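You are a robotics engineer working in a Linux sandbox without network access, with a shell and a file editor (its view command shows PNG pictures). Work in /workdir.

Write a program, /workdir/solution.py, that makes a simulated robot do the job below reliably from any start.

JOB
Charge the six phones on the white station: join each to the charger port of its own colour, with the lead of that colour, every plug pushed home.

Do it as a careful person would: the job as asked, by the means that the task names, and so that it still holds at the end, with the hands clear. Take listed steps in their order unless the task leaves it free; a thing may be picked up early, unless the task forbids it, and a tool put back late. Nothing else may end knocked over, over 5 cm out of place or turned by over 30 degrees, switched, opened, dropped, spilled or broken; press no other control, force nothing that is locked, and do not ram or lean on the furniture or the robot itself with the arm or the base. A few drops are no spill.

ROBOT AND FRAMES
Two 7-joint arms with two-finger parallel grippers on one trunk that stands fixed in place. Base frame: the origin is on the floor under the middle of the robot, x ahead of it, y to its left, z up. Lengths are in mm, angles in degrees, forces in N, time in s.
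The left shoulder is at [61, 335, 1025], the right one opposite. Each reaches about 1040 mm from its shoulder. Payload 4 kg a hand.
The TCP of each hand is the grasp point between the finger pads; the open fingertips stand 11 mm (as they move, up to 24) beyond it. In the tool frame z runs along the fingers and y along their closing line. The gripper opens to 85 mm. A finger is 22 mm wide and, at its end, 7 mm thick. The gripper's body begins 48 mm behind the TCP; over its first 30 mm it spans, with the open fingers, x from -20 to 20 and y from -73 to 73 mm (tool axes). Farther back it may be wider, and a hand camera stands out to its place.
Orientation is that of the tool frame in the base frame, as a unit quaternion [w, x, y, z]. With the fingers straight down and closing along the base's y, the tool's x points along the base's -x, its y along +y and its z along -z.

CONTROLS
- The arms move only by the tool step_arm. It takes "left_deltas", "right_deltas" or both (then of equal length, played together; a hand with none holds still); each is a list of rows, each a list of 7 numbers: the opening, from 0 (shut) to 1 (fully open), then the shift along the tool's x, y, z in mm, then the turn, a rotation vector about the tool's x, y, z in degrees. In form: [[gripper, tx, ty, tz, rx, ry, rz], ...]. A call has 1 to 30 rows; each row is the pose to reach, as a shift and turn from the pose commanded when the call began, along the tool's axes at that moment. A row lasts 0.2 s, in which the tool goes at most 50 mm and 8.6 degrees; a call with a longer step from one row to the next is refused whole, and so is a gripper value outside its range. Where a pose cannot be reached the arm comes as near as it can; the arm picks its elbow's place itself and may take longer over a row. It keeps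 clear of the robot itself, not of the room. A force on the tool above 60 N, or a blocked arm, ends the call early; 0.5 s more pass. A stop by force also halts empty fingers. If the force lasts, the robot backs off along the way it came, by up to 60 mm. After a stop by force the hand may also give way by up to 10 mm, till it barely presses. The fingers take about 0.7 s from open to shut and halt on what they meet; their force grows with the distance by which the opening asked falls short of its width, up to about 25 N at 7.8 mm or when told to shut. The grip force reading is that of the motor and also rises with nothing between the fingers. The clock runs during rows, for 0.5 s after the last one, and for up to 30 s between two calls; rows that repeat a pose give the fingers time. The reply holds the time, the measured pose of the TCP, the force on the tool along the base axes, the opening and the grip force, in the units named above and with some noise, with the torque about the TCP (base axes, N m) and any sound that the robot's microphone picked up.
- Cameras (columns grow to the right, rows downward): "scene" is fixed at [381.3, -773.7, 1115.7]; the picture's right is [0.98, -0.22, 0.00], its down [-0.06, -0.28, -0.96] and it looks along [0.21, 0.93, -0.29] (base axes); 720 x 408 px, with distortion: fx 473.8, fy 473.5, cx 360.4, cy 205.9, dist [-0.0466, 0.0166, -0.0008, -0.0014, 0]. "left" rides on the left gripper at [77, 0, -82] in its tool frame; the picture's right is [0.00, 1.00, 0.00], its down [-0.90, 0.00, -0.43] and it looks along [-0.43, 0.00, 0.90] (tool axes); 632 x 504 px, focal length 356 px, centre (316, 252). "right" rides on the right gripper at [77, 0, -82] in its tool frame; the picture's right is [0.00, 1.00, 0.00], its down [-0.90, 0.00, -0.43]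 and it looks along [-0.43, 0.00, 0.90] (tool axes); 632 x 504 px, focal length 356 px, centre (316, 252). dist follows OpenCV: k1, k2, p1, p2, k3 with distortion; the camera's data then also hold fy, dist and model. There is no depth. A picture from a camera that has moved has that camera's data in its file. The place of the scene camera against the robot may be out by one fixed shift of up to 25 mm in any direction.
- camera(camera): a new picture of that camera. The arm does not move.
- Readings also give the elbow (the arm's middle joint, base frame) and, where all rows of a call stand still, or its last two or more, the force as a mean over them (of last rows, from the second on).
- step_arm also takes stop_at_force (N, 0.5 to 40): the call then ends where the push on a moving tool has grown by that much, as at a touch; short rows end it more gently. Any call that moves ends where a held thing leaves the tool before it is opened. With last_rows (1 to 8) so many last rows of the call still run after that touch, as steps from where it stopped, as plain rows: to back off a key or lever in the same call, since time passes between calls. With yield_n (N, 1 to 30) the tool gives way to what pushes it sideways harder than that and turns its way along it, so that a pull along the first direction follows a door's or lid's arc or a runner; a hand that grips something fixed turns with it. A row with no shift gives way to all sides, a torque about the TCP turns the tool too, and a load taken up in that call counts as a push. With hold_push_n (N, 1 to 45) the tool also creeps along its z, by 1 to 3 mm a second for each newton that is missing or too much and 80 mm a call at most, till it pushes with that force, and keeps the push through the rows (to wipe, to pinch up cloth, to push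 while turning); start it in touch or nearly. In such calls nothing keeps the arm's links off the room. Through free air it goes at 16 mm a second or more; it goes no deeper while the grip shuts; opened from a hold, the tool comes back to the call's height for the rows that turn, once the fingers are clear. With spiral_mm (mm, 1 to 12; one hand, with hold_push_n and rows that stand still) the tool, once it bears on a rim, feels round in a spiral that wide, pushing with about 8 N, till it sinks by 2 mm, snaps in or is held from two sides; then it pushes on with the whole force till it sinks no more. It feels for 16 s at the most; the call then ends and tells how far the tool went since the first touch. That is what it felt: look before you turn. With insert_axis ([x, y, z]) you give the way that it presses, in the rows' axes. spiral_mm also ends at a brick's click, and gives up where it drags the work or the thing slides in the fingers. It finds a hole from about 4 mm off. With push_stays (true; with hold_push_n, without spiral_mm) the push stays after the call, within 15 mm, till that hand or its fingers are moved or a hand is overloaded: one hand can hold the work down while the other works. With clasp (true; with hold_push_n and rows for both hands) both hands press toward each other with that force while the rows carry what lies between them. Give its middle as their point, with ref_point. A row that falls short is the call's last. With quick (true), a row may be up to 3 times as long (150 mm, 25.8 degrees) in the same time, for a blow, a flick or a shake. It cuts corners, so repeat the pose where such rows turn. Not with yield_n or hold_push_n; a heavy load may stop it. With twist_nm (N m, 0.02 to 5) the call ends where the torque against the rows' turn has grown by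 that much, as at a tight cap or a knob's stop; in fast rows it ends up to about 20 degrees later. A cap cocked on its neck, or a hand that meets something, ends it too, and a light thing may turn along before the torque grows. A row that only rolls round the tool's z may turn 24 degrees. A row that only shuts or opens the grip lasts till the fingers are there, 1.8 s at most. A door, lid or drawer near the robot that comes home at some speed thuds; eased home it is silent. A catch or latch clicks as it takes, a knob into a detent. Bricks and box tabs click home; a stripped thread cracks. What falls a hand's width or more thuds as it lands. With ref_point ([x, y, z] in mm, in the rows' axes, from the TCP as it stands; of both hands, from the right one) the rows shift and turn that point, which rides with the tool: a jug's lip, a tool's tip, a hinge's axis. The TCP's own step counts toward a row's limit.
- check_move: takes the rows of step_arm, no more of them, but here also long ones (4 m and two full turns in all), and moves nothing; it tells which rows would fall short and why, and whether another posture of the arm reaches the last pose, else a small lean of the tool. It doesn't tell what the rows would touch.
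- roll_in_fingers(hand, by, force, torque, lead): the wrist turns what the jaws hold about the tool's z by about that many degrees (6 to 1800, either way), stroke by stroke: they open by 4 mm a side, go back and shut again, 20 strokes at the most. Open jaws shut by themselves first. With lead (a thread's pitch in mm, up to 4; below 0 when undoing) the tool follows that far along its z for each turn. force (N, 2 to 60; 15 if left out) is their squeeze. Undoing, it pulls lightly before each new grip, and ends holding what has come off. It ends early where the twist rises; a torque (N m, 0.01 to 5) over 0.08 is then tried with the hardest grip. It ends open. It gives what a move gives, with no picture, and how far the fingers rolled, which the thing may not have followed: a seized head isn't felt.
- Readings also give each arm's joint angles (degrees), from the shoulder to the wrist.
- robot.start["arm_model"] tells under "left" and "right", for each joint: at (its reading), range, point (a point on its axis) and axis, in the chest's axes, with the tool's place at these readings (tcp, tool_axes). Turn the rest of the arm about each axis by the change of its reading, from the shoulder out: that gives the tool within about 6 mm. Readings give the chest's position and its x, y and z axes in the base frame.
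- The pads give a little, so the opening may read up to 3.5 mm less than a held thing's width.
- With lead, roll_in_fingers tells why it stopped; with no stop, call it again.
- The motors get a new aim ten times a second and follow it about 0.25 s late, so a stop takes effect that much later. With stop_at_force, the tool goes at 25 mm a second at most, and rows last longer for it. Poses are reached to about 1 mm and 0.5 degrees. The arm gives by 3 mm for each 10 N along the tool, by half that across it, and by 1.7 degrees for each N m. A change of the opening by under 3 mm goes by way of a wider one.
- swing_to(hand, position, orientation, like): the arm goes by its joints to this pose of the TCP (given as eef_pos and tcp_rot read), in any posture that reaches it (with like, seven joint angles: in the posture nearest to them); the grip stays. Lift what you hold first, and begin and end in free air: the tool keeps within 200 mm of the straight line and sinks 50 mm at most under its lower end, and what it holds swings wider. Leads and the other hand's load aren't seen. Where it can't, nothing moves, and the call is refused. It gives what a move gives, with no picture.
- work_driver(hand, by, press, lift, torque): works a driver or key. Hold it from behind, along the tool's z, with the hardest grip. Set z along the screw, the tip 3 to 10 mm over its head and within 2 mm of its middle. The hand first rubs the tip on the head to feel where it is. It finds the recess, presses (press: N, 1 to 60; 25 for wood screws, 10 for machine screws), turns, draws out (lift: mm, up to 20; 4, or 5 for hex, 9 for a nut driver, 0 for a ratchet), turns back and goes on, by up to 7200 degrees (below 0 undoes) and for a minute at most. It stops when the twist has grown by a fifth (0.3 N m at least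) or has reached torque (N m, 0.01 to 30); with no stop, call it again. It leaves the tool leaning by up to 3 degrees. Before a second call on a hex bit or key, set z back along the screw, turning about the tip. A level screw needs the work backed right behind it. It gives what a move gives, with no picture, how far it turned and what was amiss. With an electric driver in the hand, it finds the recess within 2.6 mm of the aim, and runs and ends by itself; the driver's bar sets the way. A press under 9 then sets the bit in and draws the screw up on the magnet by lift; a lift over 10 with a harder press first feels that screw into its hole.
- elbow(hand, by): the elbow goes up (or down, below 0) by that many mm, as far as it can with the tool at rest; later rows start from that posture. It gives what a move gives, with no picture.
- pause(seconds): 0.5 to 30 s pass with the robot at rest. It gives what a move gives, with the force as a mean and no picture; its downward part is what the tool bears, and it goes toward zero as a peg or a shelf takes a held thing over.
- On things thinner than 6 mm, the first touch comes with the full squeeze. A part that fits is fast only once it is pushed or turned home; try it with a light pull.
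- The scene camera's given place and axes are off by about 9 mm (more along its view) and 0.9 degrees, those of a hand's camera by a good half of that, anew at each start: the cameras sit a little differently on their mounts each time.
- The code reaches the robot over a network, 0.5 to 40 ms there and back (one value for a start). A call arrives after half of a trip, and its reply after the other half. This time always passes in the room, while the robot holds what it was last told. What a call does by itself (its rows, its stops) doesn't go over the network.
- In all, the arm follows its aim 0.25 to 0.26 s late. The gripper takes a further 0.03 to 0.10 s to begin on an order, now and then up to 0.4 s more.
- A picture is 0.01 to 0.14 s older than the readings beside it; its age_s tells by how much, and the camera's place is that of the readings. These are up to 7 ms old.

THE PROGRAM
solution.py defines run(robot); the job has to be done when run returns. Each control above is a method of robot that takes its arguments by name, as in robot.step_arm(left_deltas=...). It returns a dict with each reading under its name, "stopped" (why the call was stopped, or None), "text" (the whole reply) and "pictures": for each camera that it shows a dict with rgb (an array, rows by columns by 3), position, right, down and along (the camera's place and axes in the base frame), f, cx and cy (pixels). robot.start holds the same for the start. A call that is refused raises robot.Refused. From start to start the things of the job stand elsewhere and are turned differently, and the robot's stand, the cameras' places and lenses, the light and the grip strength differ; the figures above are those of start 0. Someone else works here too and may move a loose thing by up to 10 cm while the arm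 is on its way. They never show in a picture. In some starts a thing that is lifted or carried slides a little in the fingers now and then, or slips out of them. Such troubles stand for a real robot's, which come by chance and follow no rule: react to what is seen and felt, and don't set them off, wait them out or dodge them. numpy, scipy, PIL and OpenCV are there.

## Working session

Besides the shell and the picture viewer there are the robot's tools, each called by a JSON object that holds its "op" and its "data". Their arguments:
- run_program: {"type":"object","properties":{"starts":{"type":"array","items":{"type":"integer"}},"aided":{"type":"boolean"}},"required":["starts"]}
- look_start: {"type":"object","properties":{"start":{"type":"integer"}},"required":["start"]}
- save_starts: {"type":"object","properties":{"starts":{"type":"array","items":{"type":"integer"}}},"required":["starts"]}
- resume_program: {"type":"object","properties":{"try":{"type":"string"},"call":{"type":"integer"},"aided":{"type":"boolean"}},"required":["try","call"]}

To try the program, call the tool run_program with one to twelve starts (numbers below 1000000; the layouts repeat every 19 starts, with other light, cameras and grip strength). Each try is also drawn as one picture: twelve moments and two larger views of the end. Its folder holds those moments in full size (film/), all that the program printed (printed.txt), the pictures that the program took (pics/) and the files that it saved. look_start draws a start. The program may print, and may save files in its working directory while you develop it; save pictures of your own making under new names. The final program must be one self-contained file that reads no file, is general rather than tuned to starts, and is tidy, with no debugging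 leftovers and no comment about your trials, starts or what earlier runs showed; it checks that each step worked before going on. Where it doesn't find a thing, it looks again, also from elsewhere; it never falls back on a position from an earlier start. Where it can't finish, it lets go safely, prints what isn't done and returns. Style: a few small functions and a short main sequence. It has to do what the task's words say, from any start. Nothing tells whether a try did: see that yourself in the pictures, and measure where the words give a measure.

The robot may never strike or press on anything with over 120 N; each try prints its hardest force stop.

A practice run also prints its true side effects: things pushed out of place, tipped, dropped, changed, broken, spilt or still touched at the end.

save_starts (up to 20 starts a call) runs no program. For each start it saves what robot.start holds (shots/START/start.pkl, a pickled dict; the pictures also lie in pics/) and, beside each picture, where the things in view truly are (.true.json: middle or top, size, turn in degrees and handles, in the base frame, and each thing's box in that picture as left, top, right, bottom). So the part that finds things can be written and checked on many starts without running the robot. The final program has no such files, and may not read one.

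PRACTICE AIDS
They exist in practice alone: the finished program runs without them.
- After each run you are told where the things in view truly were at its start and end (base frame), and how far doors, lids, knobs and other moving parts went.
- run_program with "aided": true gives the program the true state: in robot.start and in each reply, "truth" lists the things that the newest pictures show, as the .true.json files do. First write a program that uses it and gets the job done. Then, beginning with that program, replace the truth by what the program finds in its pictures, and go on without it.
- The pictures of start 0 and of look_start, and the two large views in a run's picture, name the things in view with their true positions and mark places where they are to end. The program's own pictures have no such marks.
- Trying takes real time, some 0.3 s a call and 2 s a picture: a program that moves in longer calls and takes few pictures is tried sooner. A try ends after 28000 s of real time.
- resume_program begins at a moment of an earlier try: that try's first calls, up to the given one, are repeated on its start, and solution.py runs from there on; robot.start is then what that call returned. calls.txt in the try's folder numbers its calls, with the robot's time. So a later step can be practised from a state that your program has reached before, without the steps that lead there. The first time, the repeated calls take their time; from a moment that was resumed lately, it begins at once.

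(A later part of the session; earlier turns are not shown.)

```bash
cd /workdir; cat dev/p1_vision.py
```

```text
"""Joins six phones to the charger ports of their colours with the leads of those colours.

Lengths are in mm, angles in degrees. Frames are 4 x 4 matrices in the base frame. A plug's frame
lies in the middle of its coloured body, with x toward its metal shell and y across its width.
"""
import collections
import contextlib
import functools
import itertools

import cv2
import numpy as np
from scipy import ndimage
from scipy.optimize import least_squares
from scipy.spatial import cKDTree
from scipy.spatial.transform import Rotation
from scipy.special import ndtr
from scipy.stats import theilslopes

# Lowest and highest hue, lowest and highest saturation.
COLOURS = {"red": (351, 373, 0.45, 1), "orange": (13, 37, 0.4, 1), "yellow": (37, 66, 0.33, 1),
           "blue": (200, 243, 0.45, 1), "purple": (246, 300, 0.36, 1), "pink": (305, 355, 0.19, 0.7)}
# Large plugs fit the charger and small ones the phones.
BODY = {"large": np.array([26.0, 16.0, 8.0]), "small": np.array([22.0, 12.5, 7.0])}
SHELL = {"large": 10.0, "small": 7.0}
SLEEVE = np.array([12.0, 4.6, 4.6])
SLOT = {"large": np.array([13.1, 5.3]), "small": np.array([9.5, 3.6])}
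RIM, ROUNDING = 0.7, 1.5
CHARGER_PORT_HEIGHT = 20.6
# About how far behind and above the charger's row of ports each kind of port lies.
ROW_OFFSET = {"large": (0, 0, 0), "small": (23, 0, 35)}
UP = np.array([0.0, 0.0, 1.0])
CORNERS = np.array(list(itertools.product((-1, 1), repeat=3)))


class Setback(Exception):
    """A step didn't work out and may be tried again."""


# ---------------------------------------------------------------- geometry

def unit(v):
    return v / np.linalg.norm(v, axis=-1, keepdims=True)


def distance(first, second):
    return np.linalg.norm(first - second, axis=-1)


def frame(place=(0, 0, 0), yaw=0.0, dip=0.0, roll=0.0):
    matrix = np.eye(4)
    matrix[:3, :3] = Rotation.from_euler("ZYX", [yaw, dip, roll], degrees=True).as_matrix()
    matrix[:3, 3] = place
    return matrix


def angles(pose):
    return Rotation.from_matrix(pose[:3, :3]).as_euler("ZYX", degrees=True)


def origin(pose):
    return pose[..., :3, 3]


def apply(pose, points):
    return np.asarray(points) @ pose[:3, :3].T + origin(pose)


def within(pose, points):
    return (points - origin(pose)) @ pose[:3, :3]


def between(first, second):
    return np.linalg.inv(first) @ second


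def meet(places, rays):
    """The point nearest to all the rays."""
    across = np.eye(3) - rays[:, :, None] * rays[:, None, :]
    return np.linalg.lstsq(across.sum(0), np.einsum("nij,nj->i", across, places), rcond=None)[0]


def sample(image, pixels):
    return ndimage.map_coordinates(image, [pixels[..., 1], pixels[..., 0]], np.float32, order=1)


class View:
    """A hand camera's picture. `mount` is how that camera sits off its given place."""

    def __init__(self, picture, mount):
        self.rgb, self.mount = picture["rgb"], mount
        self.f, self.middle = picture["f"], np.array([picture["cx"], picture["cy"]]) - 0.5
        self.given = frame(picture["position"])
        axes = np.column_stack([picture[name] for name in ("right", "down", "along")])
        self.given[:3, :3] = Rotation.from_matrix(axes).as_matrix()
        self.channels = cv2.split(np.float32(self.rgb))
        hue, saturation, self.value = cv2.split(cv2.cvtColor(np.float32(self.rgb) / 255, cv2.COLOR_RGB2HSV))
        vivid = self.value * saturation > 0.09
        self.masks = {colour: vivid & ((hue - h0) % 360 < h1 - h0) & (saturation > s0) & (saturation <= s1)
                      for colour, (h0, h1, s0, s1) in COLOURS.items()}

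    @property
    def pose(self):
        return self.given @ self.mount

    @property
    def place(self):
        return origin(self.pose)

    def slots(self):
        return find_slots(self)

    def project(self, points):
        local = within(self.pose, points)
        return self.middle + self.f * local[..., :2] / np.maximum(local[..., 2:], 1)

    def rays(self, pixels):
        flat = (pixels - self.middle) / self.f
        return unit(np.concatenate([flat, np.ones_like(flat[..., :1])], -1) @ self.pose[:3, :3].T)

    def on_plane(self, pixels, point, normal=UP):
        rays = self.rays(pixels)
        return self.place + rays * ((point - self.place) @ normal / (rays @ normal))[..., None]

    def shows(self, points):
        """Whether the points are in the picture and not behind the fingers."""
        right, down = np.moveaxis(self.project(points) / self.middle - 1, -1, 0)
        return (np.maximum(np.abs(right), np.abs(down)) < 0.95) & ((down < 0.2) | (np.abs(right) > 0.3))

    def others(self, colour):
        return np.any([mask for c, mask in self.masks.items() if c != colour], 0) & ~self.masks[colour]

    def tint(self, colour, pixels):
        """How strongly these pixels show that colour, in light or shade."""
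        weights = np.cos(np.radians(np.mean(COLOURS[colour][:2]) - np.array([0, 120, 240])))
        rgb = np.stack([sample(channel, pixels) for channel in self.channels], -1)
        return rgb @ weights / (rgb.max(-1) + 25)


# ---------------------------------------------------------------- finding the ports

def find_slots(view):
    """Dark slots with one colour beyond both ends, as (colour, pixel, length in pixels)."""
    closed = cv2.morphologyEx(view.value, cv2.MORPH_CLOSE, np.ones((21, 21), np.uint8))
    labels, _ = ndimage.label(view.value < 0.5 * closed, np.ones((3, 3)))
    slots = []
    for index, box in enumerate(ndimage.find_objects(labels), 1):
        pixels = np.argwhere(labels[box] == index)[:, ::-1] + [box[1].start, box[0].start]
        if not 8 <= len(pixels) <= 900:
            continue
        spread, axes = np.linalg.eigh(np.cov(pixels.T))
        width, length = np.sqrt(12 * spread + 1)
        if len(pixels) < 0.75 * width * length or length < 1.3 * width:
            continue
        beyond = np.array([0.65, 0.8, 0.95]) * length + 2
        ends = pixels.mean(0) + np.outer(np.r_[beyond, -beyond], axes[:, 1])
        slots += [(colour, pixels.mean(0), length) for colour, mask in view.masks.items()
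                  if sample(mask, ends).mean() > 0.75]
    return slots


def locate_slots(views, colour):
    """The points on which sightings of that colour's slots agree, the best supported first."""
    slots = [(view.place, view.rays(pixel), length / view.f)
             for view in views for own, pixel, length in view.slots if own == colour]
    if not slots:
        return []
    places, rays, lengths = map(np.array, zip(*slots))
    options = []
    for pair in map(list, itertools.combinations(range(len(rays)), 2)):
        if rays[pair[0]] @ rays[pair[1]] < 0.98:
            offsets = meet(places[pair], rays[pair]) - places
            miss = np.linalg.norm(np.cross(offsets, rays), axis=1)
            size = lengths * np.sum(offsets * rays, 1)
            agree = (miss < 12) & (size > 5) & (size < 19)
            if agree[pair].all():
                options.append((np.sum(15 - miss[agree]), agree))
    points, used = [], np.zeros(len(rays), bool)
    for _, agree in sorted(options, key=lambda option: -option[0]):
        if not (agree & used).any():
            points.append(meet(places[agree], rays[agree]))
            used |= agree
    return points[:5]


def row_frame(places):
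    """Amid a level row of places, with y along it and x away from the robot."""
    middle = np.mean(places, 0)
    normal = np.linalg.svd((places - middle)[:, :2])[2][1]
    return frame(middle, (np.degrees(np.arctan2(normal[1], normal[0])) + 90) % 180 - 90)


def rough_ports(views):
    """Places of the ports by (colour, kind): the most slots that line up in the station's two rows."""
    slots = [(colour, place) for colour in COLOURS for place in reversed(locate_slots(views, colour))]
    rows = [row_frame([first, second]) for (_, first), (_, second) in itertools.combinations(slots, 2)
            if abs(first[2] - second[2]) < 12 and 100 < distance(first, second) < 400]
    return max(({(colour, kind): place for (colour, place), kind in itertools.product(slots, BODY)
                 if (np.abs(within(row, place) - ROW_OFFSET[kind]) < [20, 360, 12]).all()} for row in rows),
               key=len, default={})


def station_frame(ports):
    """On the mat under the middle of the charger's ports, with x into the station."""
    row = [place for (_, kind), place in ports.items() if kind == "large"]
    if len(row) < 2:
        raise Setback("the charger isn't in sight")
    return row_frame(row) @ frame(-CHARGER_PORT_HEIGHT * UP)


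def exact_slot(view, pixel, port, kind, station):
    """The pixel of a slot's middle, from fitting a dark slot with a bright rim; None if that doesn't fit."""
    inward, face = station[:3, 0], station[:3, 1:3]
    middle = view.on_plane(pixel, port, inward)
    grid = np.round(pixel) + np.mgrid[-35:36, -30:31].reshape(2, -1).T
    flat = (view.on_plane(grid, port, inward) - middle) @ face
    pixel_size = np.linalg.norm((view.on_plane(pixel + np.eye(2), port, inward) - middle) @ face, axis=0)
    half = SLOT[kind] / 2
    near = (np.abs(flat) < half + RIM + [2.5, 1.2]).all(1)
    grid, flat = grid[near].astype(int), flat[near]
    if len(grid) < 40 or grid.min() < 0 or (grid.max(0) >= view.rgb.shape[1::-1]).any():
        return None
    seen = view.rgb[grid[:, 1], grid[:, 0]].astype(float)

    def misfit(x):
        off, blur = flat - x[:2], x[2] * pixel_size
        inner, outer = [(ndtr((h - off) / blur) - ndtr((-h - off) / blur)).prod(1) for h in (half, half + RIM)]
        parts = np.column_stack([inner, outer - inner, 1 - outer, (1 - outer) * off[:, 1]])
        return (parts @ np.linalg.lstsq(parts, seen, rcond=None)[0] - seen).ravel()

    fit = least_squares(misfit, [0, 0, 0.8], max_nfev=30)
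    if np.sum(fit.fun ** 2) > 0.3 * np.sum((seen - seen.mean(0)) ** 2) or np.abs(fit.x[:2]).max() > 2:
        return None
    return view.project(middle + face @ fit.x[:2])


def sight_ports(views, ports):
    """Where the views show the ports, as (view, (colour, kind), pixel)."""
    station, sightings = station_frame(ports), []
    for view in views:
        for (colour, pixel, _), kind in itertools.product(view.slots, BODY):
            port = ports.get((colour, kind))
            if port is not None and np.linalg.norm(np.cross(port - view.place, view.rays(pixel))) < 12:
                sightings.append((view, (colour, kind), exact_slot(view, pixel, port, kind, station)))
    return [sighting for sighting in sightings if sighting[2] is not None]


def adjust(sightings, ports, mounts):
    """Fits the ports' places and the cameras' mounts, in place; returns the median error in pixels."""
    rough = np.ravel(list(ports.values()))

    def misfit(x):
        offsets, places = x[:6 * len(mounts)].reshape(-1, 6), x[6 * len(mounts):]
        for mount, offset in zip(mounts, offsets):
            mount[:] = frame(offset[:3], *offset[3:])
        ports.update(zip(ports, places.reshape(-1, 3).copy()))
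        errors = [view.project(ports[key]) - pixel for view, key, pixel in sightings]
        return np.concatenate([*errors, *offsets * np.repeat([0.02, 0.2], 3), 0.002 * (places - rough)])

    x = np.concatenate([np.r_[origin(mount), angles(mount)] for mount in mounts] + [rough])
    x = least_squares(misfit, x, loss="soft_l1", f_scale=2).x
    x = least_squares(misfit, x, loss="cauchy", f_scale=0.4).x
    return np.median(np.abs(misfit(x)[:2 * len(sightings)]))


# ---------------------------------------------------------------- finding the plugs

def find_lumps(view, colour, height):
    """Pixels amid patches of that colour that, lying at that height, would be about as thick as a plug."""
    mask, bridged = [cv2.morphologyEx(np.uint8(view.masks[colour]), cv2.MORPH_CLOSE, np.ones((size, size), np.uint8))
                     for size in (3, 13)]
    mask |= bridged & ndimage.binary_dilation(view.others(colour))
    rays = view.rays(np.indices(mask.shape)[::-1].transpose(1, 2, 0))
    depth = (view.place[2] - height) / np.maximum(-rays[..., 2], 0.05) * (rays @ view.pose[:3, 2])
    radius = cv2.distanceTransform(mask, cv2.DIST_L2, 5) * depth / view.f
    lumps = []
    for least in (3.1, 5):
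        labels, _ = ndimage.label((radius > least) & (rays[..., 2] < -0.35))
        for index, box in enumerate(ndimage.find_objects(labels), 1):
            own = labels[box] == index
            if 8 < np.sum((depth[box][own] / view.f) ** 2) < 600:
                lump = np.add(ndimage.center_of_mass((radius[box] - least) * own)[::-1], [box[1].start, box[0].start])
                if all(distance(lump, other) > 6 for other in lumps):
                    lumps.append(lump)
    return lumps


def overlap(view, key, poses):
    """For each of these nearby poses, how well a plug's outline covers its colour in the view, from 0 to 1."""
    colour, kind = key
    middle = origin(poses).mean(0)
    scale = view.f / np.linalg.norm(middle - view.place)
    pixels = view.project(middle) + np.mgrid[-28:28:1.2, -28:28:1.2].reshape(2, -1).T * scale
    coloured, hidden = [sample(mask, pixels) > 0.5 for mask in (view.masks[colour], view.others(colour))]
    inverse = np.float32(1 / (view.rays(pixels) @ poses[:, :3, :3] + 1e-9))
    eyes = np.float32(np.einsum("ni,nij->nj", view.place - origin(poses), poses[:, :3, :3]))[:, None]

    def hits(size, back=0.0):
        centre, half = (np.float32([-back, 0, 0]) - eyes) * inverse, np.float32(size / 2) * np.abs(inverse)
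        return (centre - half).max(2) < (centre + half).min(2)

    plug = hits(BODY[kind] - 0.4) | hits(SLEEVE, (BODY[kind][0] + SLEEVE[0]) / 2)
    either = (plug | coloured & hits(BODY[kind] + 10)) @ (1 - 0.7 * hidden)
    return np.sum(plug & coloured, 1) / np.maximum(either, 1)


def outline(eye, kind):
    """The edges that bound a plug's body as seen from there, as (points, normal) in its frame."""
    core = BODY[kind] / 2 - ROUNDING
    sleeve = np.outer(np.linspace(0, SLEEVE[0], 7) + BODY[kind][0] / 2, [-1, 0, 0])
    for axis, count in zip(np.eye(3), (13, 13, 3)):
        for corner in CORNERS[CORNERS @ axis > 0] - axis:
            normal = unit(np.cross(eye - corner * core, axis))
            normal *= np.sign(normal @ corner)
            if (normal * corner >= 0).all():
                points = (corner + np.outer(np.linspace(-1, 1, count), axis)) * core + ROUNDING * normal
                clear = np.linalg.norm(np.cross(sleeve[:, None] - eye, unit(points - eye)), axis=2).min(0) > 3.8
                if clear.any():
                    yield points[clear], normal


def find_edge(view, colour, pose, points, normal, reach):
    """Pairs an edge's points with the colour's end within reach, as (points, pixels, outward directions)."""
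    pixels = view.project(apply(pose, points))
    outward = view.project(apply(pose, points + normal)) - pixels
    span = max(3.0, reach * np.linalg.norm(outward, axis=1).mean())
    outward, steps = unit(outward), np.arange(-span, span, 0.125)
    lines = pixels[:, None] + steps[:, None] * outward[:, None]
    drop = -ndimage.gaussian_filter1d(view.tint(colour, lines), 7, order=1, mode="nearest")
    drop *= sample(view.masks[colour], lines - 2.5 * outward[:, None]) > 0.5
    best = drop.argmax(1)
    good = (drop.max(1) > 0.004) & (best > 0) & (best < len(steps) - 1)
    return points[good], (pixels + steps[best, None] * outward)[good], outward[good]


def fit_plug(views, key, start, leeway):
    """Fits a plug's outline to the views; leeway is how far x, y, z, yaw, dip and roll may be off.

    Blur and shade shift each edge a little as a whole, so an edge's slant counts more than its place.
    """
    def moved(x):
        return start @ frame(x[:3], *x[3:6])

    def misfit(x, edges):
        pose, shifts = moved(x), x[6:]
        errors = [3 * (np.sum((view.project(apply(pose, points)) - pixels) * outward, 1) + shift)
                  for shift, (view, points, pixels, outward) in zip(shifts, edges)]
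        errors = np.concatenate(errors + [2 * shifts])
        return np.r_[2 * np.sign(errors) * np.sqrt(np.log1p(errors ** 2 / 4)), x[:6] / leeway]

    x = np.zeros(6)
    for reach in (4, 2, 1):
        pose = moved(x)
        edges = [(view, *find_edge(view, key[0], pose, *edge, reach))
                 for view in views for edge in outline(within(pose, view.place), key[1])]
        x = least_squares(misfit, np.r_[x, np.zeros(len(edges))], args=(edges,), ftol=1e-3).x[:6]
    return moved(x)


def likeness(views, key, pose, mat):
    """How well a pose of a plug fits the views, from 0 to 1; it loses by being tilted or sunk into the mat."""
    lowest = apply(pose, CORNERS * (BODY[key[1]] / 2 - ROUNDING))[:, 2].min() - ROUNDING
    return (np.mean([overlap(view, key, pose[None]) for view in views])
            - 0.02 * max(0, mat - lowest) - 0.03 * np.linalg.norm(pose[:2, 2]))


def best_plug(views, key, mat, places, tilts, leeway):
    """The (likeness, pose) of the plug that fits best, starting from these places and these (dip, roll)."""
    best = (0.0, None)
    turns = np.array([[frame((0, 0, 0), yaw, *tilt) for yaw in range(0, 360, 15)] for tilt in [(0, 0), *tilts]])
    for place in places:
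        poses = frame(place) @ turns.reshape(-1, 4, 4)
        scores = np.mean([overlap(view, key, poses) for view in views], 0)
        for index in {*np.argsort(-scores)[:3], scores[:turns.shape[1]].argmax()}:
            pose = fit_plug(views, key, poses[index], leeway)
            score = likeness(views, key, pose, mat)
            if score > best[0]:
                best = (score, pose if pose[2, 2] > 0 else pose @ frame(roll=180))
    return best


def spot_plugs(view, key, mat, may_lie):
    """Rough (likeness, pose) of all that could be this plug lying flat where may_lie allows, the best first."""
    height = mat + BODY[key[1]][2] / 2
    places = [view.on_plane(pixel, height * UP) for pixel in find_lumps(view, key[0], height)]
    fits = [best_plug([view], key, mat, [place], [], [9, 9, 0.01, 20, 0.01, 0.01]) for place in filter(may_lie, places)]
    return sorted((fit for fit in fits if fit[0] > 0.35), key=lambda fit: -fit[0])


def measure_plug(views, key, mat, near, radius):
    """A plug's (likeness, pose) from two or more views, however it lies."""
    places = []
    for pair in itertools.combinations(views, 2):
        eyes = np.array([view.place for view in pair])
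        lumps = [[view.rays(pixel) for pixel in find_lumps(view, key[0], near[2])] for view in pair]
        for rays in map(np.array, itertools.product(*lumps)):
            place = meet(eyes, rays)
            if (distance(place, near) < radius and np.abs(np.cross(place - eyes, rays)).max() < 4
                    and all(distance(place, other) > 3 for other in places)):
                places.append(place)
    tilts = filter(any, itertools.product((-20, 0, 20, 45, 70), (-40, 0, 40, 90)))
    return best_plug(views, key, mat, places, tilts, [9, 9, 9, 20, 20, 20])


def edge_offsets(view, key, pose, end, offsets):
    """Where, among these offsets from inside outward, points across a plug's front (1) or rear (-1) edge show."""
    colour, kind = key
    half = BODY[kind] / 2 - 0.4
    across = np.outer([-1, 1], np.linspace(1, 3.5, 4) if end > 0 else np.linspace(3.6, half[1] - 1.4, 4))
    across = np.outer(across, [0, 1, 0])
    pixels = view.project(apply(pose, half * [end, 0, end] + across[:, None] + offsets))
    drop = -ndimage.gaussian_filter1d(view.tint(colour, pixels), 8, order=1)
    steep = (drop == ndimage.maximum_filter1d(drop, 21)) & (drop > 0.4 * drop.max(1, keepdims=True))
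    return across + offsets[steep.argmax(1)]


def check_hold(view, key, pose):
    """The small shift and roll of a held plug from where it is thought to be."""
    front = edge_offsets(view, key, pose, 1, np.outer(np.arange(-6, 6, 0.05), UP))
    rear = np.median(edge_offsets(view, key, pose, -1, np.outer(np.arange(6, -15, -0.05), UP))[:, 2])
    rise = min(np.median(front[:, 2]), rear)
    slope = theilslopes(front[:, 2], front[:, 1])[0]
    roll, straight = np.degrees(np.arctan(slope)), np.std(front[:, 2] - slope * front[:, 1]) < 0.4
    print('  hold', np.median(front[:, 2]).round(1), roll.round(), rear.round(1), np.std(front[:, 2] - slope * front[:, 1]).round(2))  # debug
    if max(abs(rise), abs(rear) - 1) > 4:
        raise Setback("it has slid in the fingers")
    return frame(0.6 * rise * UP, roll=roll if straight and 5 < abs(roll) < 30 else 0)


def standing_out(view, key, home):
    """How far a plug stands out from its pushed-home pose; None if it doesn't show there."""
    top = np.mgrid[-0.45:-0.05:5j, -0.35:0.35:5j, 0.5:0.5:1j].reshape(3, -1).T * BODY[key[1]]
    if sample(view.masks[key[0]], view.project(apply(home, top))).mean() < 0.3:
        return None
    return -np.median(edge_offsets(view, key, home, -1, np.outer(np.arange(-5, 45, 0.05), [-1, 0, 0]))[:, 0])


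def open_port(view, key, home):
    """Whether the view shows the empty slot of the port that this plug belongs in."""
    port = apply(home, BODY[key[1]] * [0.5, 0, 0])
    return any(colour == key[0] and distance(view.on_plane(pixel, port, home[:3, 0]), port) < 4
               and exact_slot(view, pixel, port, key[1], home) is not None for colour, pixel, _ in view.slots)


def clearance(view, colour, spots):
    """How far these spots on the mat are from anything of another colour; 0 where they are out of sight."""
    others = ndimage.binary_opening(view.others(colour), np.ones((2, 2)))
    things = view.on_plane(np.argwhere(others)[::3, ::-1], spots.reshape(-1, 3)[0] + 4 * UP)
    return np.minimum(cKDTree(things).query(spots)[0], 40) * view.shows(spots)


def cable_count(views, points):
    """How many of the points show one and the same colour in all the views."""
    pixels = [view.project(points) for view in views]
    return sum(np.all([sample(view.masks[colour], own) > 0.5 for view, own in zip(views, pixels)], 0).sum()
               for colour in COLOURS) if views else 0
```

```bash
cd /workdir; cat dev/p2_arm.py
```

```text
# ---------------------------------------------------------------- the arms

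# A hand's frame lies at the TCP, with x away from its camera and z up the fingers.
TOOL = frame(dip=180)
CAMERA = frame((-77, 0, 82), dip=64.5)
FINGERTIP, FINGER_WIDTH, FULL_OPENING = 23.7, 22.0, 85.0
# Heights above a finger's end, and its thickness there.
FINGER_PROFILE = [0, 20, 38, 47, 55, 70], [7, 9, 14, 28, 35, 43]
SPARE_REACH = 18.0
POSTURE = [-35, 30, -70, 90, -150, -88, -40]


class Arm:
    def __init__(self, robot, side):
        self.robot, self.side = robot, side
        self.outward = 1 if side == "left" else -1
        model = robot.start["arm_model"][side]
        shoulder, elbow, wrist = np.array(model["point"])[[1, 3, 5]]
        self.shoulder = shoulder + robot.start["chest position"]
        self.span = distance(shoulder, elbow) + distance(elbow, wrist) - SPARE_REACH
        self.wrist = np.linalg.norm(wrist - model["tcp"]) * UP
        self.rest = frame((480, 520 * self.outward, 1020))
        self.mount = np.eye(4)
        self.opening = 24.0
        self.read(robot.start)

    def read(self, reply):
        w, x, y, z = reply[self.side + "_tcp_rot"]
        tool = frame(reply[self.side + "_eef_pos"])
        tool[:3, :3] = Rotation.from_quat([x, y, z, w]).as_matrix()
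        self.pose = tool @ TOOL
        self.width = reply[self.side + "_width"]
        self.joints = np.array(reply[self.side + "_joint angles"])
        return reply

    @property
    def empty(self):
        return self.width < 1.5

    @property
    def nimble(self):
        """Whether the arm is in the posture in which the hand can turn far to both sides."""
        return self.joints[1] > 0 > self.joints[5] and abs(self.joints[0]) < 130

    def take_posture(self):
        for pose in (frame((430, 300 * self.outward, 1080)), frame((480, 360 * self.outward, 1120)), self.rest):
            x, y, z, w = Rotation.from_matrix((pose @ TOOL)[:3, :3]).as_quat().tolist()
            with contextlib.suppress(self.robot.Refused):
                self.read(self.robot.swing_to(hand=self.side, position=origin(pose).tolist(),
                                              orientation=[w, x, y, z], like=POSTURE))
                if self.nimble:
                    break
        self.go(self.rest)

    def coordinates(self, pose):
        """Place and angles, with the yaw counted within the wrist's range."""
        yaw, dip, roll = angles(pose)
        middle = -35 * self.outward
        return np.r_[origin(pose), (yaw - middle + 180) % 360 + middle - 180, dip, roll]

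    def path(self, goals, step, turn):
        poses, here = [], self.coordinates(self.pose)
        for goal in map(self.coordinates, goals):
            count = max(np.linalg.norm(goal[:3] - here[:3]) / step, np.linalg.norm(goal[3:] - here[3:]) / turn)
            poses += [frame(c[:3], *c[3:]) for c in np.linspace(here, goal, int(count) + 2)[1:]]
            here = goal
        return poses

    def rows(self, poses):
        changes = [between(self.pose @ TOOL, pose @ TOOL) for pose in poses]
        rows = [np.r_[self.opening / FULL_OPENING, origin(change),
                      Rotation.from_matrix(change[:3, :3]).as_rotvec(degrees=True)].tolist() for change in changes]
        return {self.side + "_deltas": rows}

    def step(self, poses, **options):
        return self.read(self.robot.step_arm(**self.rows(poses), **options))

    def is_at(self, pose):
        off = between(self.pose, pose)
        return np.linalg.norm(origin(off)) < 9 and np.linalg.norm(angles(off)) < 2.4

    def go(self, *goals, step=30.0, **options):
        """Moves through the goals; tells whether it got to the last."""
        poses = self.path(goals, step, 6) + [goals[-1]]
        calls = [poses[first:first + 30] for first in range(0, len(poses), 30)]
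        return all(not self.step(rows, **options)["stopped"] and self.is_at(rows[-1]) for rows in calls)

    def grip(self, opening):
        self.opening = opening
        self.step([self.pose] * 3)

    def pinch(self, hand):
        """Feels its way along the fingers to that pose and shuts them; the width of what they hold, 0 if blocked."""
        if self.go(hand @ frame(16 * UP), step=5, stop_at_force=5):
            self.go(hand, step=4, stop_at_force=5)
        if within(hand, origin(self.pose))[2] > 4:
            return 0
        self.grip(0)
        return self.width

    def in_fingers(self, plug):
        """The pose in the hand of a plug that was gripped there; the fingers centre and straighten it."""
        held = between(self.pose, plug)
        _, dip, roll = angles(held)
        return frame(origin(held) * [1, 0, 1], 0, dip, (roll + 90) % 180 - 90)

    def spans(self, *poses):
        return all(distance(apply(pose, self.wrist), self.shoulder) < self.span for pose in poses)

    def drawn_in(self, pose):
        """The pose, moved toward the shoulder at its height as far as the arm's span asks."""
        out = apply(pose, self.wrist) - self.shoulder
        excess = np.hypot(*out[:2]) - np.sqrt(self.span ** 2 - out[2] ** 2)
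        return frame(-max(excess, 0) * unit(out * [1, 1, 0])) @ pose

    def reaches(self, *goals):
        if not self.spans(*goals):
            return False
        poses = self.path(goals, 60, 7)
        poses = [poses[k] for k in np.unique(np.linspace(0, len(poses) - 1, 30).round().astype(int))]
        return "fall short" not in self.robot.check_move(**self.rows(poses))["text"]

    def look(self):
        return View(self.robot.camera(camera=self.side)["pictures"][self.side], self.mount)


def facing(target, distance, yaw=0.0, lean=0.0, roll=0.0):
    """The hand's pose in which its camera looks at the target from that far."""
    return frame(target, yaw, -lean, roll) @ frame(dip=angles(CAMERA)[1]) @ frame((-distance, 0, 0)) @ np.linalg.inv(CAMERA)


def raised(pose, by):
    return frame(by * UP) @ pose


def fingers(opening, length=69):
    """Points that fill the last part of both fingers, in the hand's frame."""
    x, outward, height, side = np.mgrid[-0.5:0.5:7j, 0:1:5j, 0:length + 1:3, -1:1:2j].reshape(4, -1)
    y = side * (opening / 2 + outward * np.interp(height, *FINGER_PROFILE))
    return np.column_stack([x * FINGER_WIDTH, y, height - FINGERTIP])
```

```bash
cd /workdir; head -c 29000 dev/p3_task.py
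```

```text
# ---------------------------------------------------------------- the job

TRAVEL_HEIGHT, HANDOVER_HEIGHT, CARRY_HEIGHT, HOVER_HEIGHT, STANDOFF = 125.0, 115.0, 78.0, 60.0, 32.0
# From a held plug's middle to the tip of the other one when the lead hangs or trails.
LEAD_REACH = 330.0
# While one plug goes in, the other stays as it lies if it is about this far along the station from that port.
EASY_SPAN = 160.0
HOME_WITHIN = 1.5
LEANS = 7, 15, 25, 35
# So many tries at one plug in a row; as many again follow after the other plugs.
TRIES = 8
PLUGS = list(itertools.product(COLOURS, BODY))
# A grasp's shift along the plug that puts the fingers on its sleeve and leaves its body to the other hand.
BY_SLEEVE = -27

Grasp = collections.namedtuple("Grasp", "cost hand opening shift firm")


def partner(key):
    return key[0], "small" if key[1] == "large" else "large"


def grasp_pose(kind, lean, shift=0):
    """The hand's pose in a plug's frame; with no shift the fingers end just behind the body's front."""
    tips = apply(frame(dip=-lean), fingers(0, 0))
    depth = 6 if shift == BY_SLEEVE else BODY[kind][2] / 2 + 1
    return frame((BODY[kind][0] / 2 - 2 + shift - tips[:, 0].max(), 0, -depth - tips[:, 2].min()), dip=-lean)


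class Job:
    """Plugs and ports are named by (colour, kind)."""

    def __init__(self, robot):
        self.arms = [Arm(robot, "right"), Arm(robot, "left")]
        self.ports, self.station, self.mat = {}, None, None
        self.troubles = Setback, robot.Refused
        self.last_seen, self.in_port, self.seated, self.doubted = {}, set(), set(), set()
        self.failures, self.misses = collections.Counter(), collections.Counter()
        self.held = self.last_overview = None

    # ------------------------------------------------------------ moving and looking

    @property
    def arm(self):
        return self.arms[0]

    def other(self, arm):
        return self.arms[arm is self.arm]

    def use(self, arm):
        """Makes this the working arm; the other one goes to rest."""
        if arm is not self.arm:
            self.travel(self.arm.rest)
            self.arms.reverse()
        return arm

    def aloft(self, pose, height=TRAVEL_HEIGHT):
        return pose if self.mat is None else raised(pose, max(0, self.mat + height - pose[2, 3]))

    def over(self, hand):
        return self.arm.drawn_in(self.aloft(hand))

    def check_grip(self):
        if self.held is not None and self.arm.empty:
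            raise Setback("it slipped out of the fingers")

    def move(self, *goals, **options):
        arrived = self.arm.go(*goals, **options)
        self.check_grip()
        if not arrived:
            raise Setback("the hand was stopped on its way")

    def travel(self, goal):
        self.move(self.over(self.arm.pose), self.over(goal), goal)

    def look_from(self, poses, arms=None):
        """A view from the first of these poses that is in reach."""
        for pose, arm in itertools.product(poses, arms or self.arms):
            if arm.spans(pose) and self.use(arm).reaches(pose):
                self.travel(pose)
                return arm.look()
        return None

    def overview(self, along, yaw=0):
        return self.look_from([facing(apply(self.station, [-75, along, 0]), 280, yaw, lean) for lean in (-5, 5)])

    # ------------------------------------------------------------ the station

    def look_round(self, target, far, arms=None):
        """Views of the target from several sides."""
        turns = (40, 25, 0), (0, 15, 28), (0, 35, 0), (0, 0, 0), (0, 15, -28), (-40, 25, 0)
        views = [self.look_from([facing(target, far, yaw * k, 35 + (lean - 35) * k, roll * k)
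                                 for k in (1, 0.8, 0.6, 0.4)], arms) for yaw, lean, roll in turns]
        return list(filter(None, views))

    def survey(self):
        """Finds all ports, and with them how the hand cameras sit."""
        views = []
        for x, z, far in ((490, 960, 210), (430, 930, 180), (550, 1000, 240)):
            with contextlib.suppress(Setback):
                for arm, y in itertools.product(list(self.arms), (240, 80)):
                    views += filter(None, [self.look_from([frame((x, y * arm.outward, z), dip=-20)], [arm])])
                station = station_frame(rough_ports(views))
                for arm in list(self.arms):
                    views += self.look_round(apply(station, [10, 125 * arm.outward, 45]), far, [arm])
                for _ in range(2):
                    ports = rough_ports(views)
                    sightings = sight_ports(views, ports)
                    error = adjust(sightings, ports, [arm.mount for arm in self.arms])
                station, counts = station_frame(ports), collections.Counter(key for _, key, _ in sightings)
                print('survey', len(views), list(counts.values()), round(error, 2), origin(station))  # debug
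                in_line = np.abs(within(station, list(ports.values()))[:, 0]).max() < 60
                if len(counts) == len(PLUGS) and in_line and error < 0.5:
                    self.ports, self.station, self.mat = ports, station, station[2, 3]
                    self.doubted = {key for key in PLUGS if counts[key] < 3}
                    return
        raise Setback("not all ports were found")

    def measure_port(self, key):
        """Finds one port's place anew; its phone may have shifted."""
        views = self.look_round(self.ports[key], 200)
        for place in locate_slots(views, key[0]):
            sightings = [(view.place, view.rays(pixel))
                         for view, seen, pixel in sight_ports(views, {**self.ports, key: place}) if seen == key]
            if abs(place[2] - self.ports[key][2]) < 10 and len(sightings) > 2:
                print('  port was', self.ports[key], end=' ')  # debug
                self.ports[key] = meet(*map(np.array, zip(*sightings)))
                print('is', self.ports[key])  # debug
                return

    def along(self, pose):
        return within(self.station, origin(pose))[1]

    def home(self, key):
        """A plug's pose when it is pushed home."""
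        return frame(self.ports[key], angles(self.station)[0]) @ frame((-BODY[key[1]][0] / 2, 0, 0))

    def before_port(self, key, gap):
        return self.home(key) @ frame((-SHELL[key[1]] - gap, 0, 0))

    def past_home(self, key):
        """As far as the arm, which gives a little, has to aim a plug to push it home."""
        return self.home(key) @ frame((8, 0, 0))

    def clashes(self, key, points):
        """Whether any of the points is in the station, a phone or a plug (other than this one) in its port."""
        for other in self.ports:
            (x, y, z), half = within(self.home(other), points).T, BODY[other[1]] / 2 + 1
            solid = (x > half[0] - 2) & (np.abs(y) < 100) & (z < 18)
            if other != key and other in self.in_port:
                solid |= (np.abs(z) < half[2]) & (x > -half[0] - 9) & (np.abs(y) < np.where(x > -half[0], half[1], 3.5))
            if solid.any():
                return True
        return False

    # ------------------------------------------------------------ the loose plugs

    def may_lie(self, place, slack=0):
        return -220 < within(self.station, place)[0] < slack - 6

    def note_plugs(self, view):
        self.last_overview = view
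        for key in set(self.ports) - self.in_port:
            for score, pose in spot_plugs(view, key, self.mat, self.may_lie)[:1]:
                if score > 0.74:
                    self.last_seen[key] = pose

    def whereabouts(self, key):
        return self.home(key) if key in self.in_port else self.last_seen.get(key, self.home(key))

    def identify(self, key, views, near):
        """How like this plug, lying loose, the thing near that place is, and its pose."""
        score, pose = measure_plug(views, key, self.mat, near, 45)
        if score < 0.55 or not self.may_lie(origin(pose)):
            return 0, None
        if any(distance(origin(pose), origin(self.home(other))) < 10 for other in self.ports):
            return 0, None
        rival = 0 if partner(key) in self.in_port else measure_plug(views, partner(key), self.mat, origin(pose), 10)[0]
        return (score, pose) if score > rival else (0, None)

    def candidates(self, key):
        """Looks over the mat, and closer at all that could be this plug; yields (likeness, pose, views)."""
        last = self.whereabouts(key)
        may_seem_to_lie = functools.partial(self.may_lie, slack=40 * (self.failures[key] > 1))
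        for along in sorted([self.along(last), *range(-360, 361, 180)], key=lambda y: abs(y - self.along(last))):
            view = self.overview(along, (0, 25, -25)[self.failures[key] % 3])
            if not view:
                continue
            self.note_plugs(view)
            fits = spot_plugs(view, key, self.mat, may_seem_to_lie)
            for _, rough in sorted(fits, key=lambda fit: distance(origin(fit[1]), origin(last)) / 1000 - fit[0])[:3]:
                yaw = angles(rough)[0]
                side = 1 if (yaw > 0) == (abs(yaw) > 75) else -1
                close = self.look_from([facing(origin(rough), 200, side * turn, 15) for turn in (35, -35, 0)])
                if close:
                    yield *self.identify(key, [view, close], origin(rough)), [view, close]

    def search(self, key):
        """A loose plug's pose, and an overview and a closer view that show it."""
        best = (0, None, None)
        for candidate in self.candidates(key):
            best = max(best, candidate, key=lambda find: find[0])
            if best[0] > 0.7:
                break
        if not best[0]:
            raise Setback("it is nowhere to be seen")
        self.last_seen[key] = best[1]
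        return best[1:]

    def span(self, key):
        """How far along the station the lead's other plug lies from this one's port."""
        return self.along(self.whereabouts(partner(key))) - self.along(self.home(key))

    def urgency(self, key):
        """Orders the work so that no finished loop covers a loose plug or a free charger port."""
        here, there = self.along(self.home(key)), self.along(self.home(partner(key)))
        others = [other for other in set(self.ports) - self.seated if other[0] != key[0]]
        blocks = key[1] == "small" and any(
            other[1] == "large" and abs(self.along(self.home(other)) - here) < 20 for other in others)
        sleeves = [self.along(self.whereabouts(other) @ frame((-25, 0, 0))) for other in others]
        covers = any(abs(sleeve - (here + there) / 2) < abs(here - there) / 2 + 30 for sleeve in sleeves)
        return (self.failures[key] // TRIES, blocks, partner(key) not in self.seated, covers,
                abs(abs(self.span(key)) - EASY_SPAN))

    # ------------------------------------------------------------ planning

    def mat_spots(self):
        return apply(self.station, np.mgrid[-115:-44:5, -310:311:5, 0:1].reshape(3, -1).T)

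    def lay_out(self, key, plug, view, dip):
        """Plug poses that lift a lead until it hangs untwisted, then trail its other plug onto a clear spot."""
        side = np.sign(self.span(key))
        onward, yaw = -side * self.station[:3, 1], angles(self.station)[0] - 90 * side
        spots = self.mat_spots()
        off = np.abs((self.ports[key] - spots) @ onward - 220)
        spots = spots[off < off.min() + 45]
        room = clearance(view, key[0], spots + np.multiply.outer([-20, 0, 35], onward)[:, None]).min(0)
        spot = spots[np.argmax(room - 0.05 * within(self.station, spots)[:, 0] - 0.02 * spots @ onward)]
        top = frame(spot + 20 * onward + (LEAD_REACH + 25) * UP, yaw, dip)
        lifted = frame(apply(self.station, [-85, self.along(plug), CARRY_HEIGHT + 20]), *angles(plug))
        turning = frame((origin(lifted) + origin(top)) / 2, (angles(plug)[0] + yaw) / 2, dip)
        arc = [frame(spot - 18 * onward + LEAD_REACH * (np.sin(a) * onward + np.cos(a) * UP), yaw, dip)
               for a in np.radians([14, 30, 46, 62, 75])]
        return [lifted, turning] + [top] * 8 + arc

    def routes(self, key, plug, view):
        """Ways to carry a plug to the front of its port, the best first; the empty one only picks it up."""
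        direct = [self.aloft(pose, CARRY_HEIGHT) for pose in (plug, self.before_port(key, STANDOFF))]
        folded = distance(origin(plug), origin(self.whereabouts(partner(key)))) < EASY_SPAN
        if folded and abs(self.span(key)) > EASY_SPAN + 45:
            for dip in (-25, -5):
                yield self.lay_out(key, plug, view, dip) + direct[1:]
        yield direct
        yield []

    def grasps(self, key, plug, views):
        """Ways to grip a plug that keep the hand off solid things, those with the least in their way first."""
        yaw, dip, roll = angles(plug)
        on_side, roll = abs(roll) > 45, (roll + 45) % 90 - 45
        follows = {0, np.clip(roll, -14, 14) * (abs(roll) > 7), -20, 20}
        options = []
        for lean, shift, gap, follow in itertools.product((*LEANS, 0), (0, -5, BY_SLEEVE, 10), (8, 5), follows):
            opening = gap + (SLEEVE[1] + 2 if shift == BY_SLEEVE else BODY[key[1]][1])
            hand = frame(origin(plug), yaw, np.clip(dip, -25, 40), follow) @ grasp_pose(key[1], lean, shift)
            lacking = max(0, self.mat + 0.7 - apply(hand, fingers(opening, 0))[:, 2].min())
            hand = hand @ frame(lacking / hand[2, 2] * UP)
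            camera = apply(hand @ CAMERA, 20 * CORNERS)
            if camera[:, 2].min() < self.mat + 15 or self.clashes(key, np.r_[apply(hand, fingers(opening)), camera]):
                continue
            at_port = apply(self.before_port(key, 0) @ between(plug, hand), fingers(opening))
            square = not on_side and abs(roll - follow) <= abs(roll)
            firm = square and lean > 0 and -5 <= shift <= 0 and not self.clashes(key, at_port)
            in_the_way = cable_count(views, apply(hand, np.r_[fingers(opening, 36), fingers(opening - gap + 4, 6)]))
            detour = 0.5 * abs(shift) if firm else 15 + 0.3 * lean if shift == BY_SLEEVE else 35
            cost = (in_the_way / 3 + detour + 0.2 * lean - gap + 0.5 * abs(roll - follow) + 0.5 * lacking ** 2
                    + 12 * self.misses[key, shift])
            options.append(Grasp(cost, hand, opening, shift, firm))
        return sorted(options, key=lambda grasp: grasp.cost)

    def serves(self, arm, key):
        """The leans of the hand with which this arm can push that plug home."""
        return [lean for lean in LEANS if arm.spans(self.past_home(key) @ grasp_pose(key[1], lean))]

    def plan(self, key, plug, routes, views=()):
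        """The best grasp and route that an arm reaches; that arm becomes the working one."""
        grasps = self.grasps(key, plug, views)
        firm = [grasp for grasp in grasps if grasp.firm and grasp.cost < grasps[0].cost + 12]
        for route in routes:
            poses = [raised(plug, HOVER_HEIGHT), plug] + route + [self.past_home(key)] * bool(route)
            ways = [(grasp, [pose @ between(plug, grasp.hand) for pose in poses]) for grasp in (firm if route else grasps)]
            options = {arm: [(grasp, way) for grasp, way in ways if arm.spans(*way)] for arm in self.arms}
            able = [arm for arm in self.arms if options[arm]]
            if route:
                able.sort(key=lambda arm: options[arm][0][0].cost + 2 * (arm is not self.arm))
            else:
                able.sort(key=lambda arm: options[arm][0][0].cost + 15 * (not self.serves(self.other(arm), key)))
            for arm in able:
                for grasp, way in options[arm][:20]:
                    if self.use(arm).reaches(*way):
                        print('  route', len(route))  # debug
                        return grasp, route
        raise Setback("no hand reaches it")

    # ------------------------------------------------------------ handling a plug

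    def hover(self, grasp):
        self.arm.opening = grasp.opening
        above = grasp.hand @ frame(HOVER_HEIGHT * UP)
        if distance(origin(self.arm.pose), origin(above)) > 50:
            self.travel(above)
        else:
            self.move(above, step=15)

    def grip(self, key, plug, grasp):
        """Lowers the hand round a plug and shuts it; tells whether it holds the plug as planned."""
        self.hover(grasp)
        width = self.arm.pinch(grasp.hand)
        good = abs(width - (SLEEVE[1] - 1 if grasp.shift == BY_SLEEVE else BODY[key[1]][1])) < 1.8
        print('  grip', self.arm.side, grasp[2:], round(grasp.cost), angles(between(plug, grasp.hand)).round(), 'short', within(grasp.hand, origin(self.arm.pose)).round(1), width)  # debug
        self.misses[key, grasp.shift] += not good
        if width < 1.5:
            raise Setback("the fingers missed it")
        self.held = self.arm.in_fingers(plug)
        return good

    def hand_for(self, *poses):
        return [pose @ np.linalg.inv(self.held) for pose in poses]

    def hand_over(self, key):
        """Passes a plug that is held by its sleeve to the other hand, which takes it by its narrow sides."""
        giver, taker = self.arms
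        roll = angles(self.held)[2]
        apart = giver.outward * (giver.outward * roll % 180)
        self.held = self.held @ frame(roll=apart - roll)
        self.move(self.over(giver.pose), step=15)
        x, y, z = origin(self.aloft(self.before_port(key, 70), HANDOVER_HEIGHT))
        for share, split in itertools.product((1, 0.8, 0.6), (0.5, 0.4, 0.6)):
            plug = frame((x, share * y, z), roll=split * apart)
            if taker.spans(plug @ grasp_pose(key[1], 7)) and giver.reaches(*self.hand_for(plug)):
                break
        else:
            raise Setback("the hands can't meet")
        self.move(*self.hand_for(plug), step=15)
        plug = giver.pose @ self.held
        leans = self.serves(taker, key)
        hand = plug @ grasp_pose(key[1], min(leans, default=7))
        beside = hand @ frame(HOVER_HEIGHT * UP)
        taker.opening = BODY[key[1]][1] + 9
        taken = (taker.reaches(beside, hand) and taker.go(beside)
                 and abs(taker.pinch(hand) - BODY[key[1]][1]) < 1.8)
        print('  hand over', round(apart), leans, taken, taker.width)  # debug
        if taken:
            self.held = taker.in_fingers(plug)
            self.arms.reverse()
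        idle = self.arms[1]
        idle.grip(BODY[key[1]][1] + 9)
        idle.go(idle.pose @ frame(HOVER_HEIGHT * UP), idle.rest, step=20)
        if not (taken and leans):
            raise Setback("the other hand couldn't take it to its port")
        self.move(*self.hand_for(self.aloft(self.before_port(key, STANDOFF), CARRY_HEIGHT)), step=15)

    def fetch(self, key):
        """Picks a loose plug up and carries it to its port."""
        plug, views = self.search(key)
        level = frame(origin(plug), *angles(plug)[:2])
        self.hover(self.plan(key, level, self.routes(key, level, views[0]))[0])
        views.append(self.arm.look())
        _, plug = measure_plug(views, key, self.mat, origin(plug), 12)
        if plug is None or overlap(views[-1], key, plug[None]) < 0.5:
            raise Setback("it is no longer where it was")
        grasp, route = self.plan(key, plug, self.routes(key, plug, views[0]), views)
        good = self.grip(key, plug, grasp)
        self.move(self.arm.pose @ frame(20 * UP), step=5, stop_at_force=6)
        if good and route:
            self.move(*self.hand_for(*route), step=20)
        elif good and grasp.shift == BY_SLEEVE and abs(angles(self.held)[2]) > 65:
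            self.misses[key, BY_SLEEVE] += 0.5
            self.hand_over(key)
        else:
            raise Setback("it can't be plugged in from how it lay")

    def aim(self, key):
        """Brings the held plug's tip up to its port, after a look at how it sits in the fingers."""
        self.move(*self.hand_for(self.before_port(key, STANDOFF)), step=5, stop_at_force=8)
        self.held = self.held @ check_hold(self.arm.look(), key, self.arm.pose @ self.held)
        for gap in (12, 3):
            self.move(*self.hand_for(self.before_port(key, gap)), step=5, stop_at_force=8)

    def push(self, key, rows, **options):
        """Pushes the held plug into its port; tells whether it snapped, and how far it then stands out."""
        inward = between(self.arm.pose @ TOOL, self.station)[:3, 0].tolist()
        reply = self.arm.step([self.arm.pose] * rows, hold_push_n=20, insert_axis=inward, **options)
        self.check_grip()
        return "snap" in (reply.get("heard") or ""), -within(self.home(key), origin(self.arm.pose @ self.held))[0]

    def let_go(self, key):
        self.arm.grip(BODY[key[1]][1] + 7)
        self.held = None
        clear = self.arm.pose @ frame(30 * UP)
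        self.arm.go(clear, self.over(clear), step=15)

    def set_down(self, key):
        """Lays the held plug on a clear spot in reach, with its lead drawn out behind it."""
        arm, other = self.arm, origin(self.whereabouts(partner(key)))
        here = origin(arm.pose @ self.held)
        arm.go(self.over(raised(arm.pose, 10)), step=15)
        spots = self.mat_spots()
        shoulders = arm.shoulder, min((arm.shoulder for arm in self.arms), key=lambda s: distance(s, self.ports[key]))
        strain = np.max([distance(spots, other) - 240] + [distance(spots, s) - arm.span for s in shoulders], 0)
        room = np.max([clearance(view, key[0], spots) for view in (arm.look(), self.last_overview)], 0)
        merit = (np.minimum(room, 30) - 0.5 * np.maximum(strain, 0)
                 - 0.05 * distance(spots, here) + 0.15 * np.minimum(distance(spots, other), 200))
        spot = spots[merit.argmax()]
        heading = np.clip(np.degrees(np.arctan2(*(spot - other)[1::-1])), -90, 90)
        for place, share in itertools.product((spot, here), (1, 0.5, 0)):
            hand = frame(place, share * heading, -np.clip(angles(self.held)[1], 0, 15)) @ frame(-origin(self.held))
            lowest = apply(hand, np.r_[fingers(BODY[key[1]][1] + 7), apply(self.held, CORNERS * BODY[key[1]] / 2)])
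            hand = raised(hand, self.mat + 1 - lowest[:, 2].min())
            if arm.reaches(raised(hand, CARRY_HEIGHT), hand):
                print('  set down at', place, heading, merit.max())  # debug
                if arm.go(raised(hand, CARRY_HEIGHT), step=15):
                    arm.go(hand, step=5, stop_at_force=4)
                return

    def inspect(self, key):
        """How far a plug stands out of its port; None if it isn't there. Keeps in_port and seated up to date."""
        gap = None
        for yaw in (0, 25, -25):
            view = self.look_from([facing(origin(self.home(key)), 170, yaw, lean) for lean in (5, 15, 25)])
            if view and open_port(view, key, self.home(key)):
                break
            gap = view and standing_out(view, key, self.home(key))
            if gap is not None:
                break
        print('  inspect', key, gap and round(gap, 1))  # debug
        if gap is None:
            self.in_port.discard(key)
        if gap is None or gap > HOME_WITHIN:
            self.seated.discard(key)
        return gap

    def plug_in(self, key):
        gap = self.inspect(key) if key in self.in_port else None
        if gap is None:
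            self.fetch(key)
            self.aim(key)
        else:
            plug = self.home(key) @ frame((-gap, 0, 0))
            self.grip(key, plug, self.plan(key, plug, [[plug]])[0])
        snapped, out = self.push(key, 3, spiral_mm=4)
        if not snapped and 0 < out < SHELL[key[1]] - 2:
            snapped, out = self.push(key, 12)
        print('  pushed', snapped, out.round(1))  # debug
        if gap is None and not snapped and not -2.5 < out < SHELL[key[1]] - 2:
            self.arm.go(*self.hand_for(self.before_port(key, STANDOFF)), step=8)
            self.doubted.add(key)
            raise Setback("it didn't find its port")
        self.in_port.add(key)
        self.last_seen.pop(key, None)
        self.let_go(key)
        if not (snapped or gap is not None and out < HOME_WITHIN):
            raise Setback("it didn't snap home")
        self.seated.add(key)

    def recover(self, key):
        """Leaves the hand empty and above everything after a setback."""
        self.failures[key] += 1
        if self.held is not None and key not in self.in_port:
            if not self.arm.empty:
                self.set_down(key)
            self.last_seen[key] = self.arm.pose @ self.held
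        self.let_go(key)

    def limber_up(self):
        for arm in self.arms:
            if not arm.nimble and arm.go(arm.drawn_in(self.aloft(arm.pose, TRAVEL_HEIGHT + 60))):
                arm.take_posture()

    def work(self):
        """Plugs in all that isn't seated, as far as the tries allowed go."""
        while todo := [key for key in PLUGS if key not in self.seated and self.failures[key] < 2 * TRIES]:
            key = min(todo, key=self.urgency)
            try:
                self.limber_up()
                if key in self.doubted:
                    self.doubted.remove(key)
                    self.measure_port(key)
                self.plug_in(key)
            except self.troubles as trouble:
                print(f"The {key[1]} {key[0]} plug: {trouble}.")
                self.recover(key)

    def verify(self):
        """Looks at every seated plug; tells whether they all still are."""
        before = sorted(self.seated, key=lambda key: self.along(self.home(key)))
        for key in before:
            with contextlib.suppress(*self.troubles):
                self.inspect(key)
        return len(self.seated) == len(before)

    def prepare(self):
        for arm in self.arms:
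            arm.take_posture()
        self.survey()
        with contextlib.suppress(Setback):
            for view in filter(None, map(self.overview, (-180, 180))):
                self.note_plugs(view)

    def withdraw(self):
        self.arm.go(self.over(self.arm.pose), self.arm.rest)


def run(robot):
    job = Job(robot)
    try:
        job.prepare()
        for _ in range(3):
            job.work()
            if job.verify():
                break
    except job.troubles as trouble:
        print(f"Giving up: {trouble}.")
    job.station is not None and job.overview(0)  # debug
    job.withdraw()
    left = [f"{kind} {colour} plug" for colour, kind in PLUGS if (colour, kind) not in job.seated]
    print("Not plugged in: " + ", ".join(left) + "." if left else "All twelve plugs are pushed home.")
```

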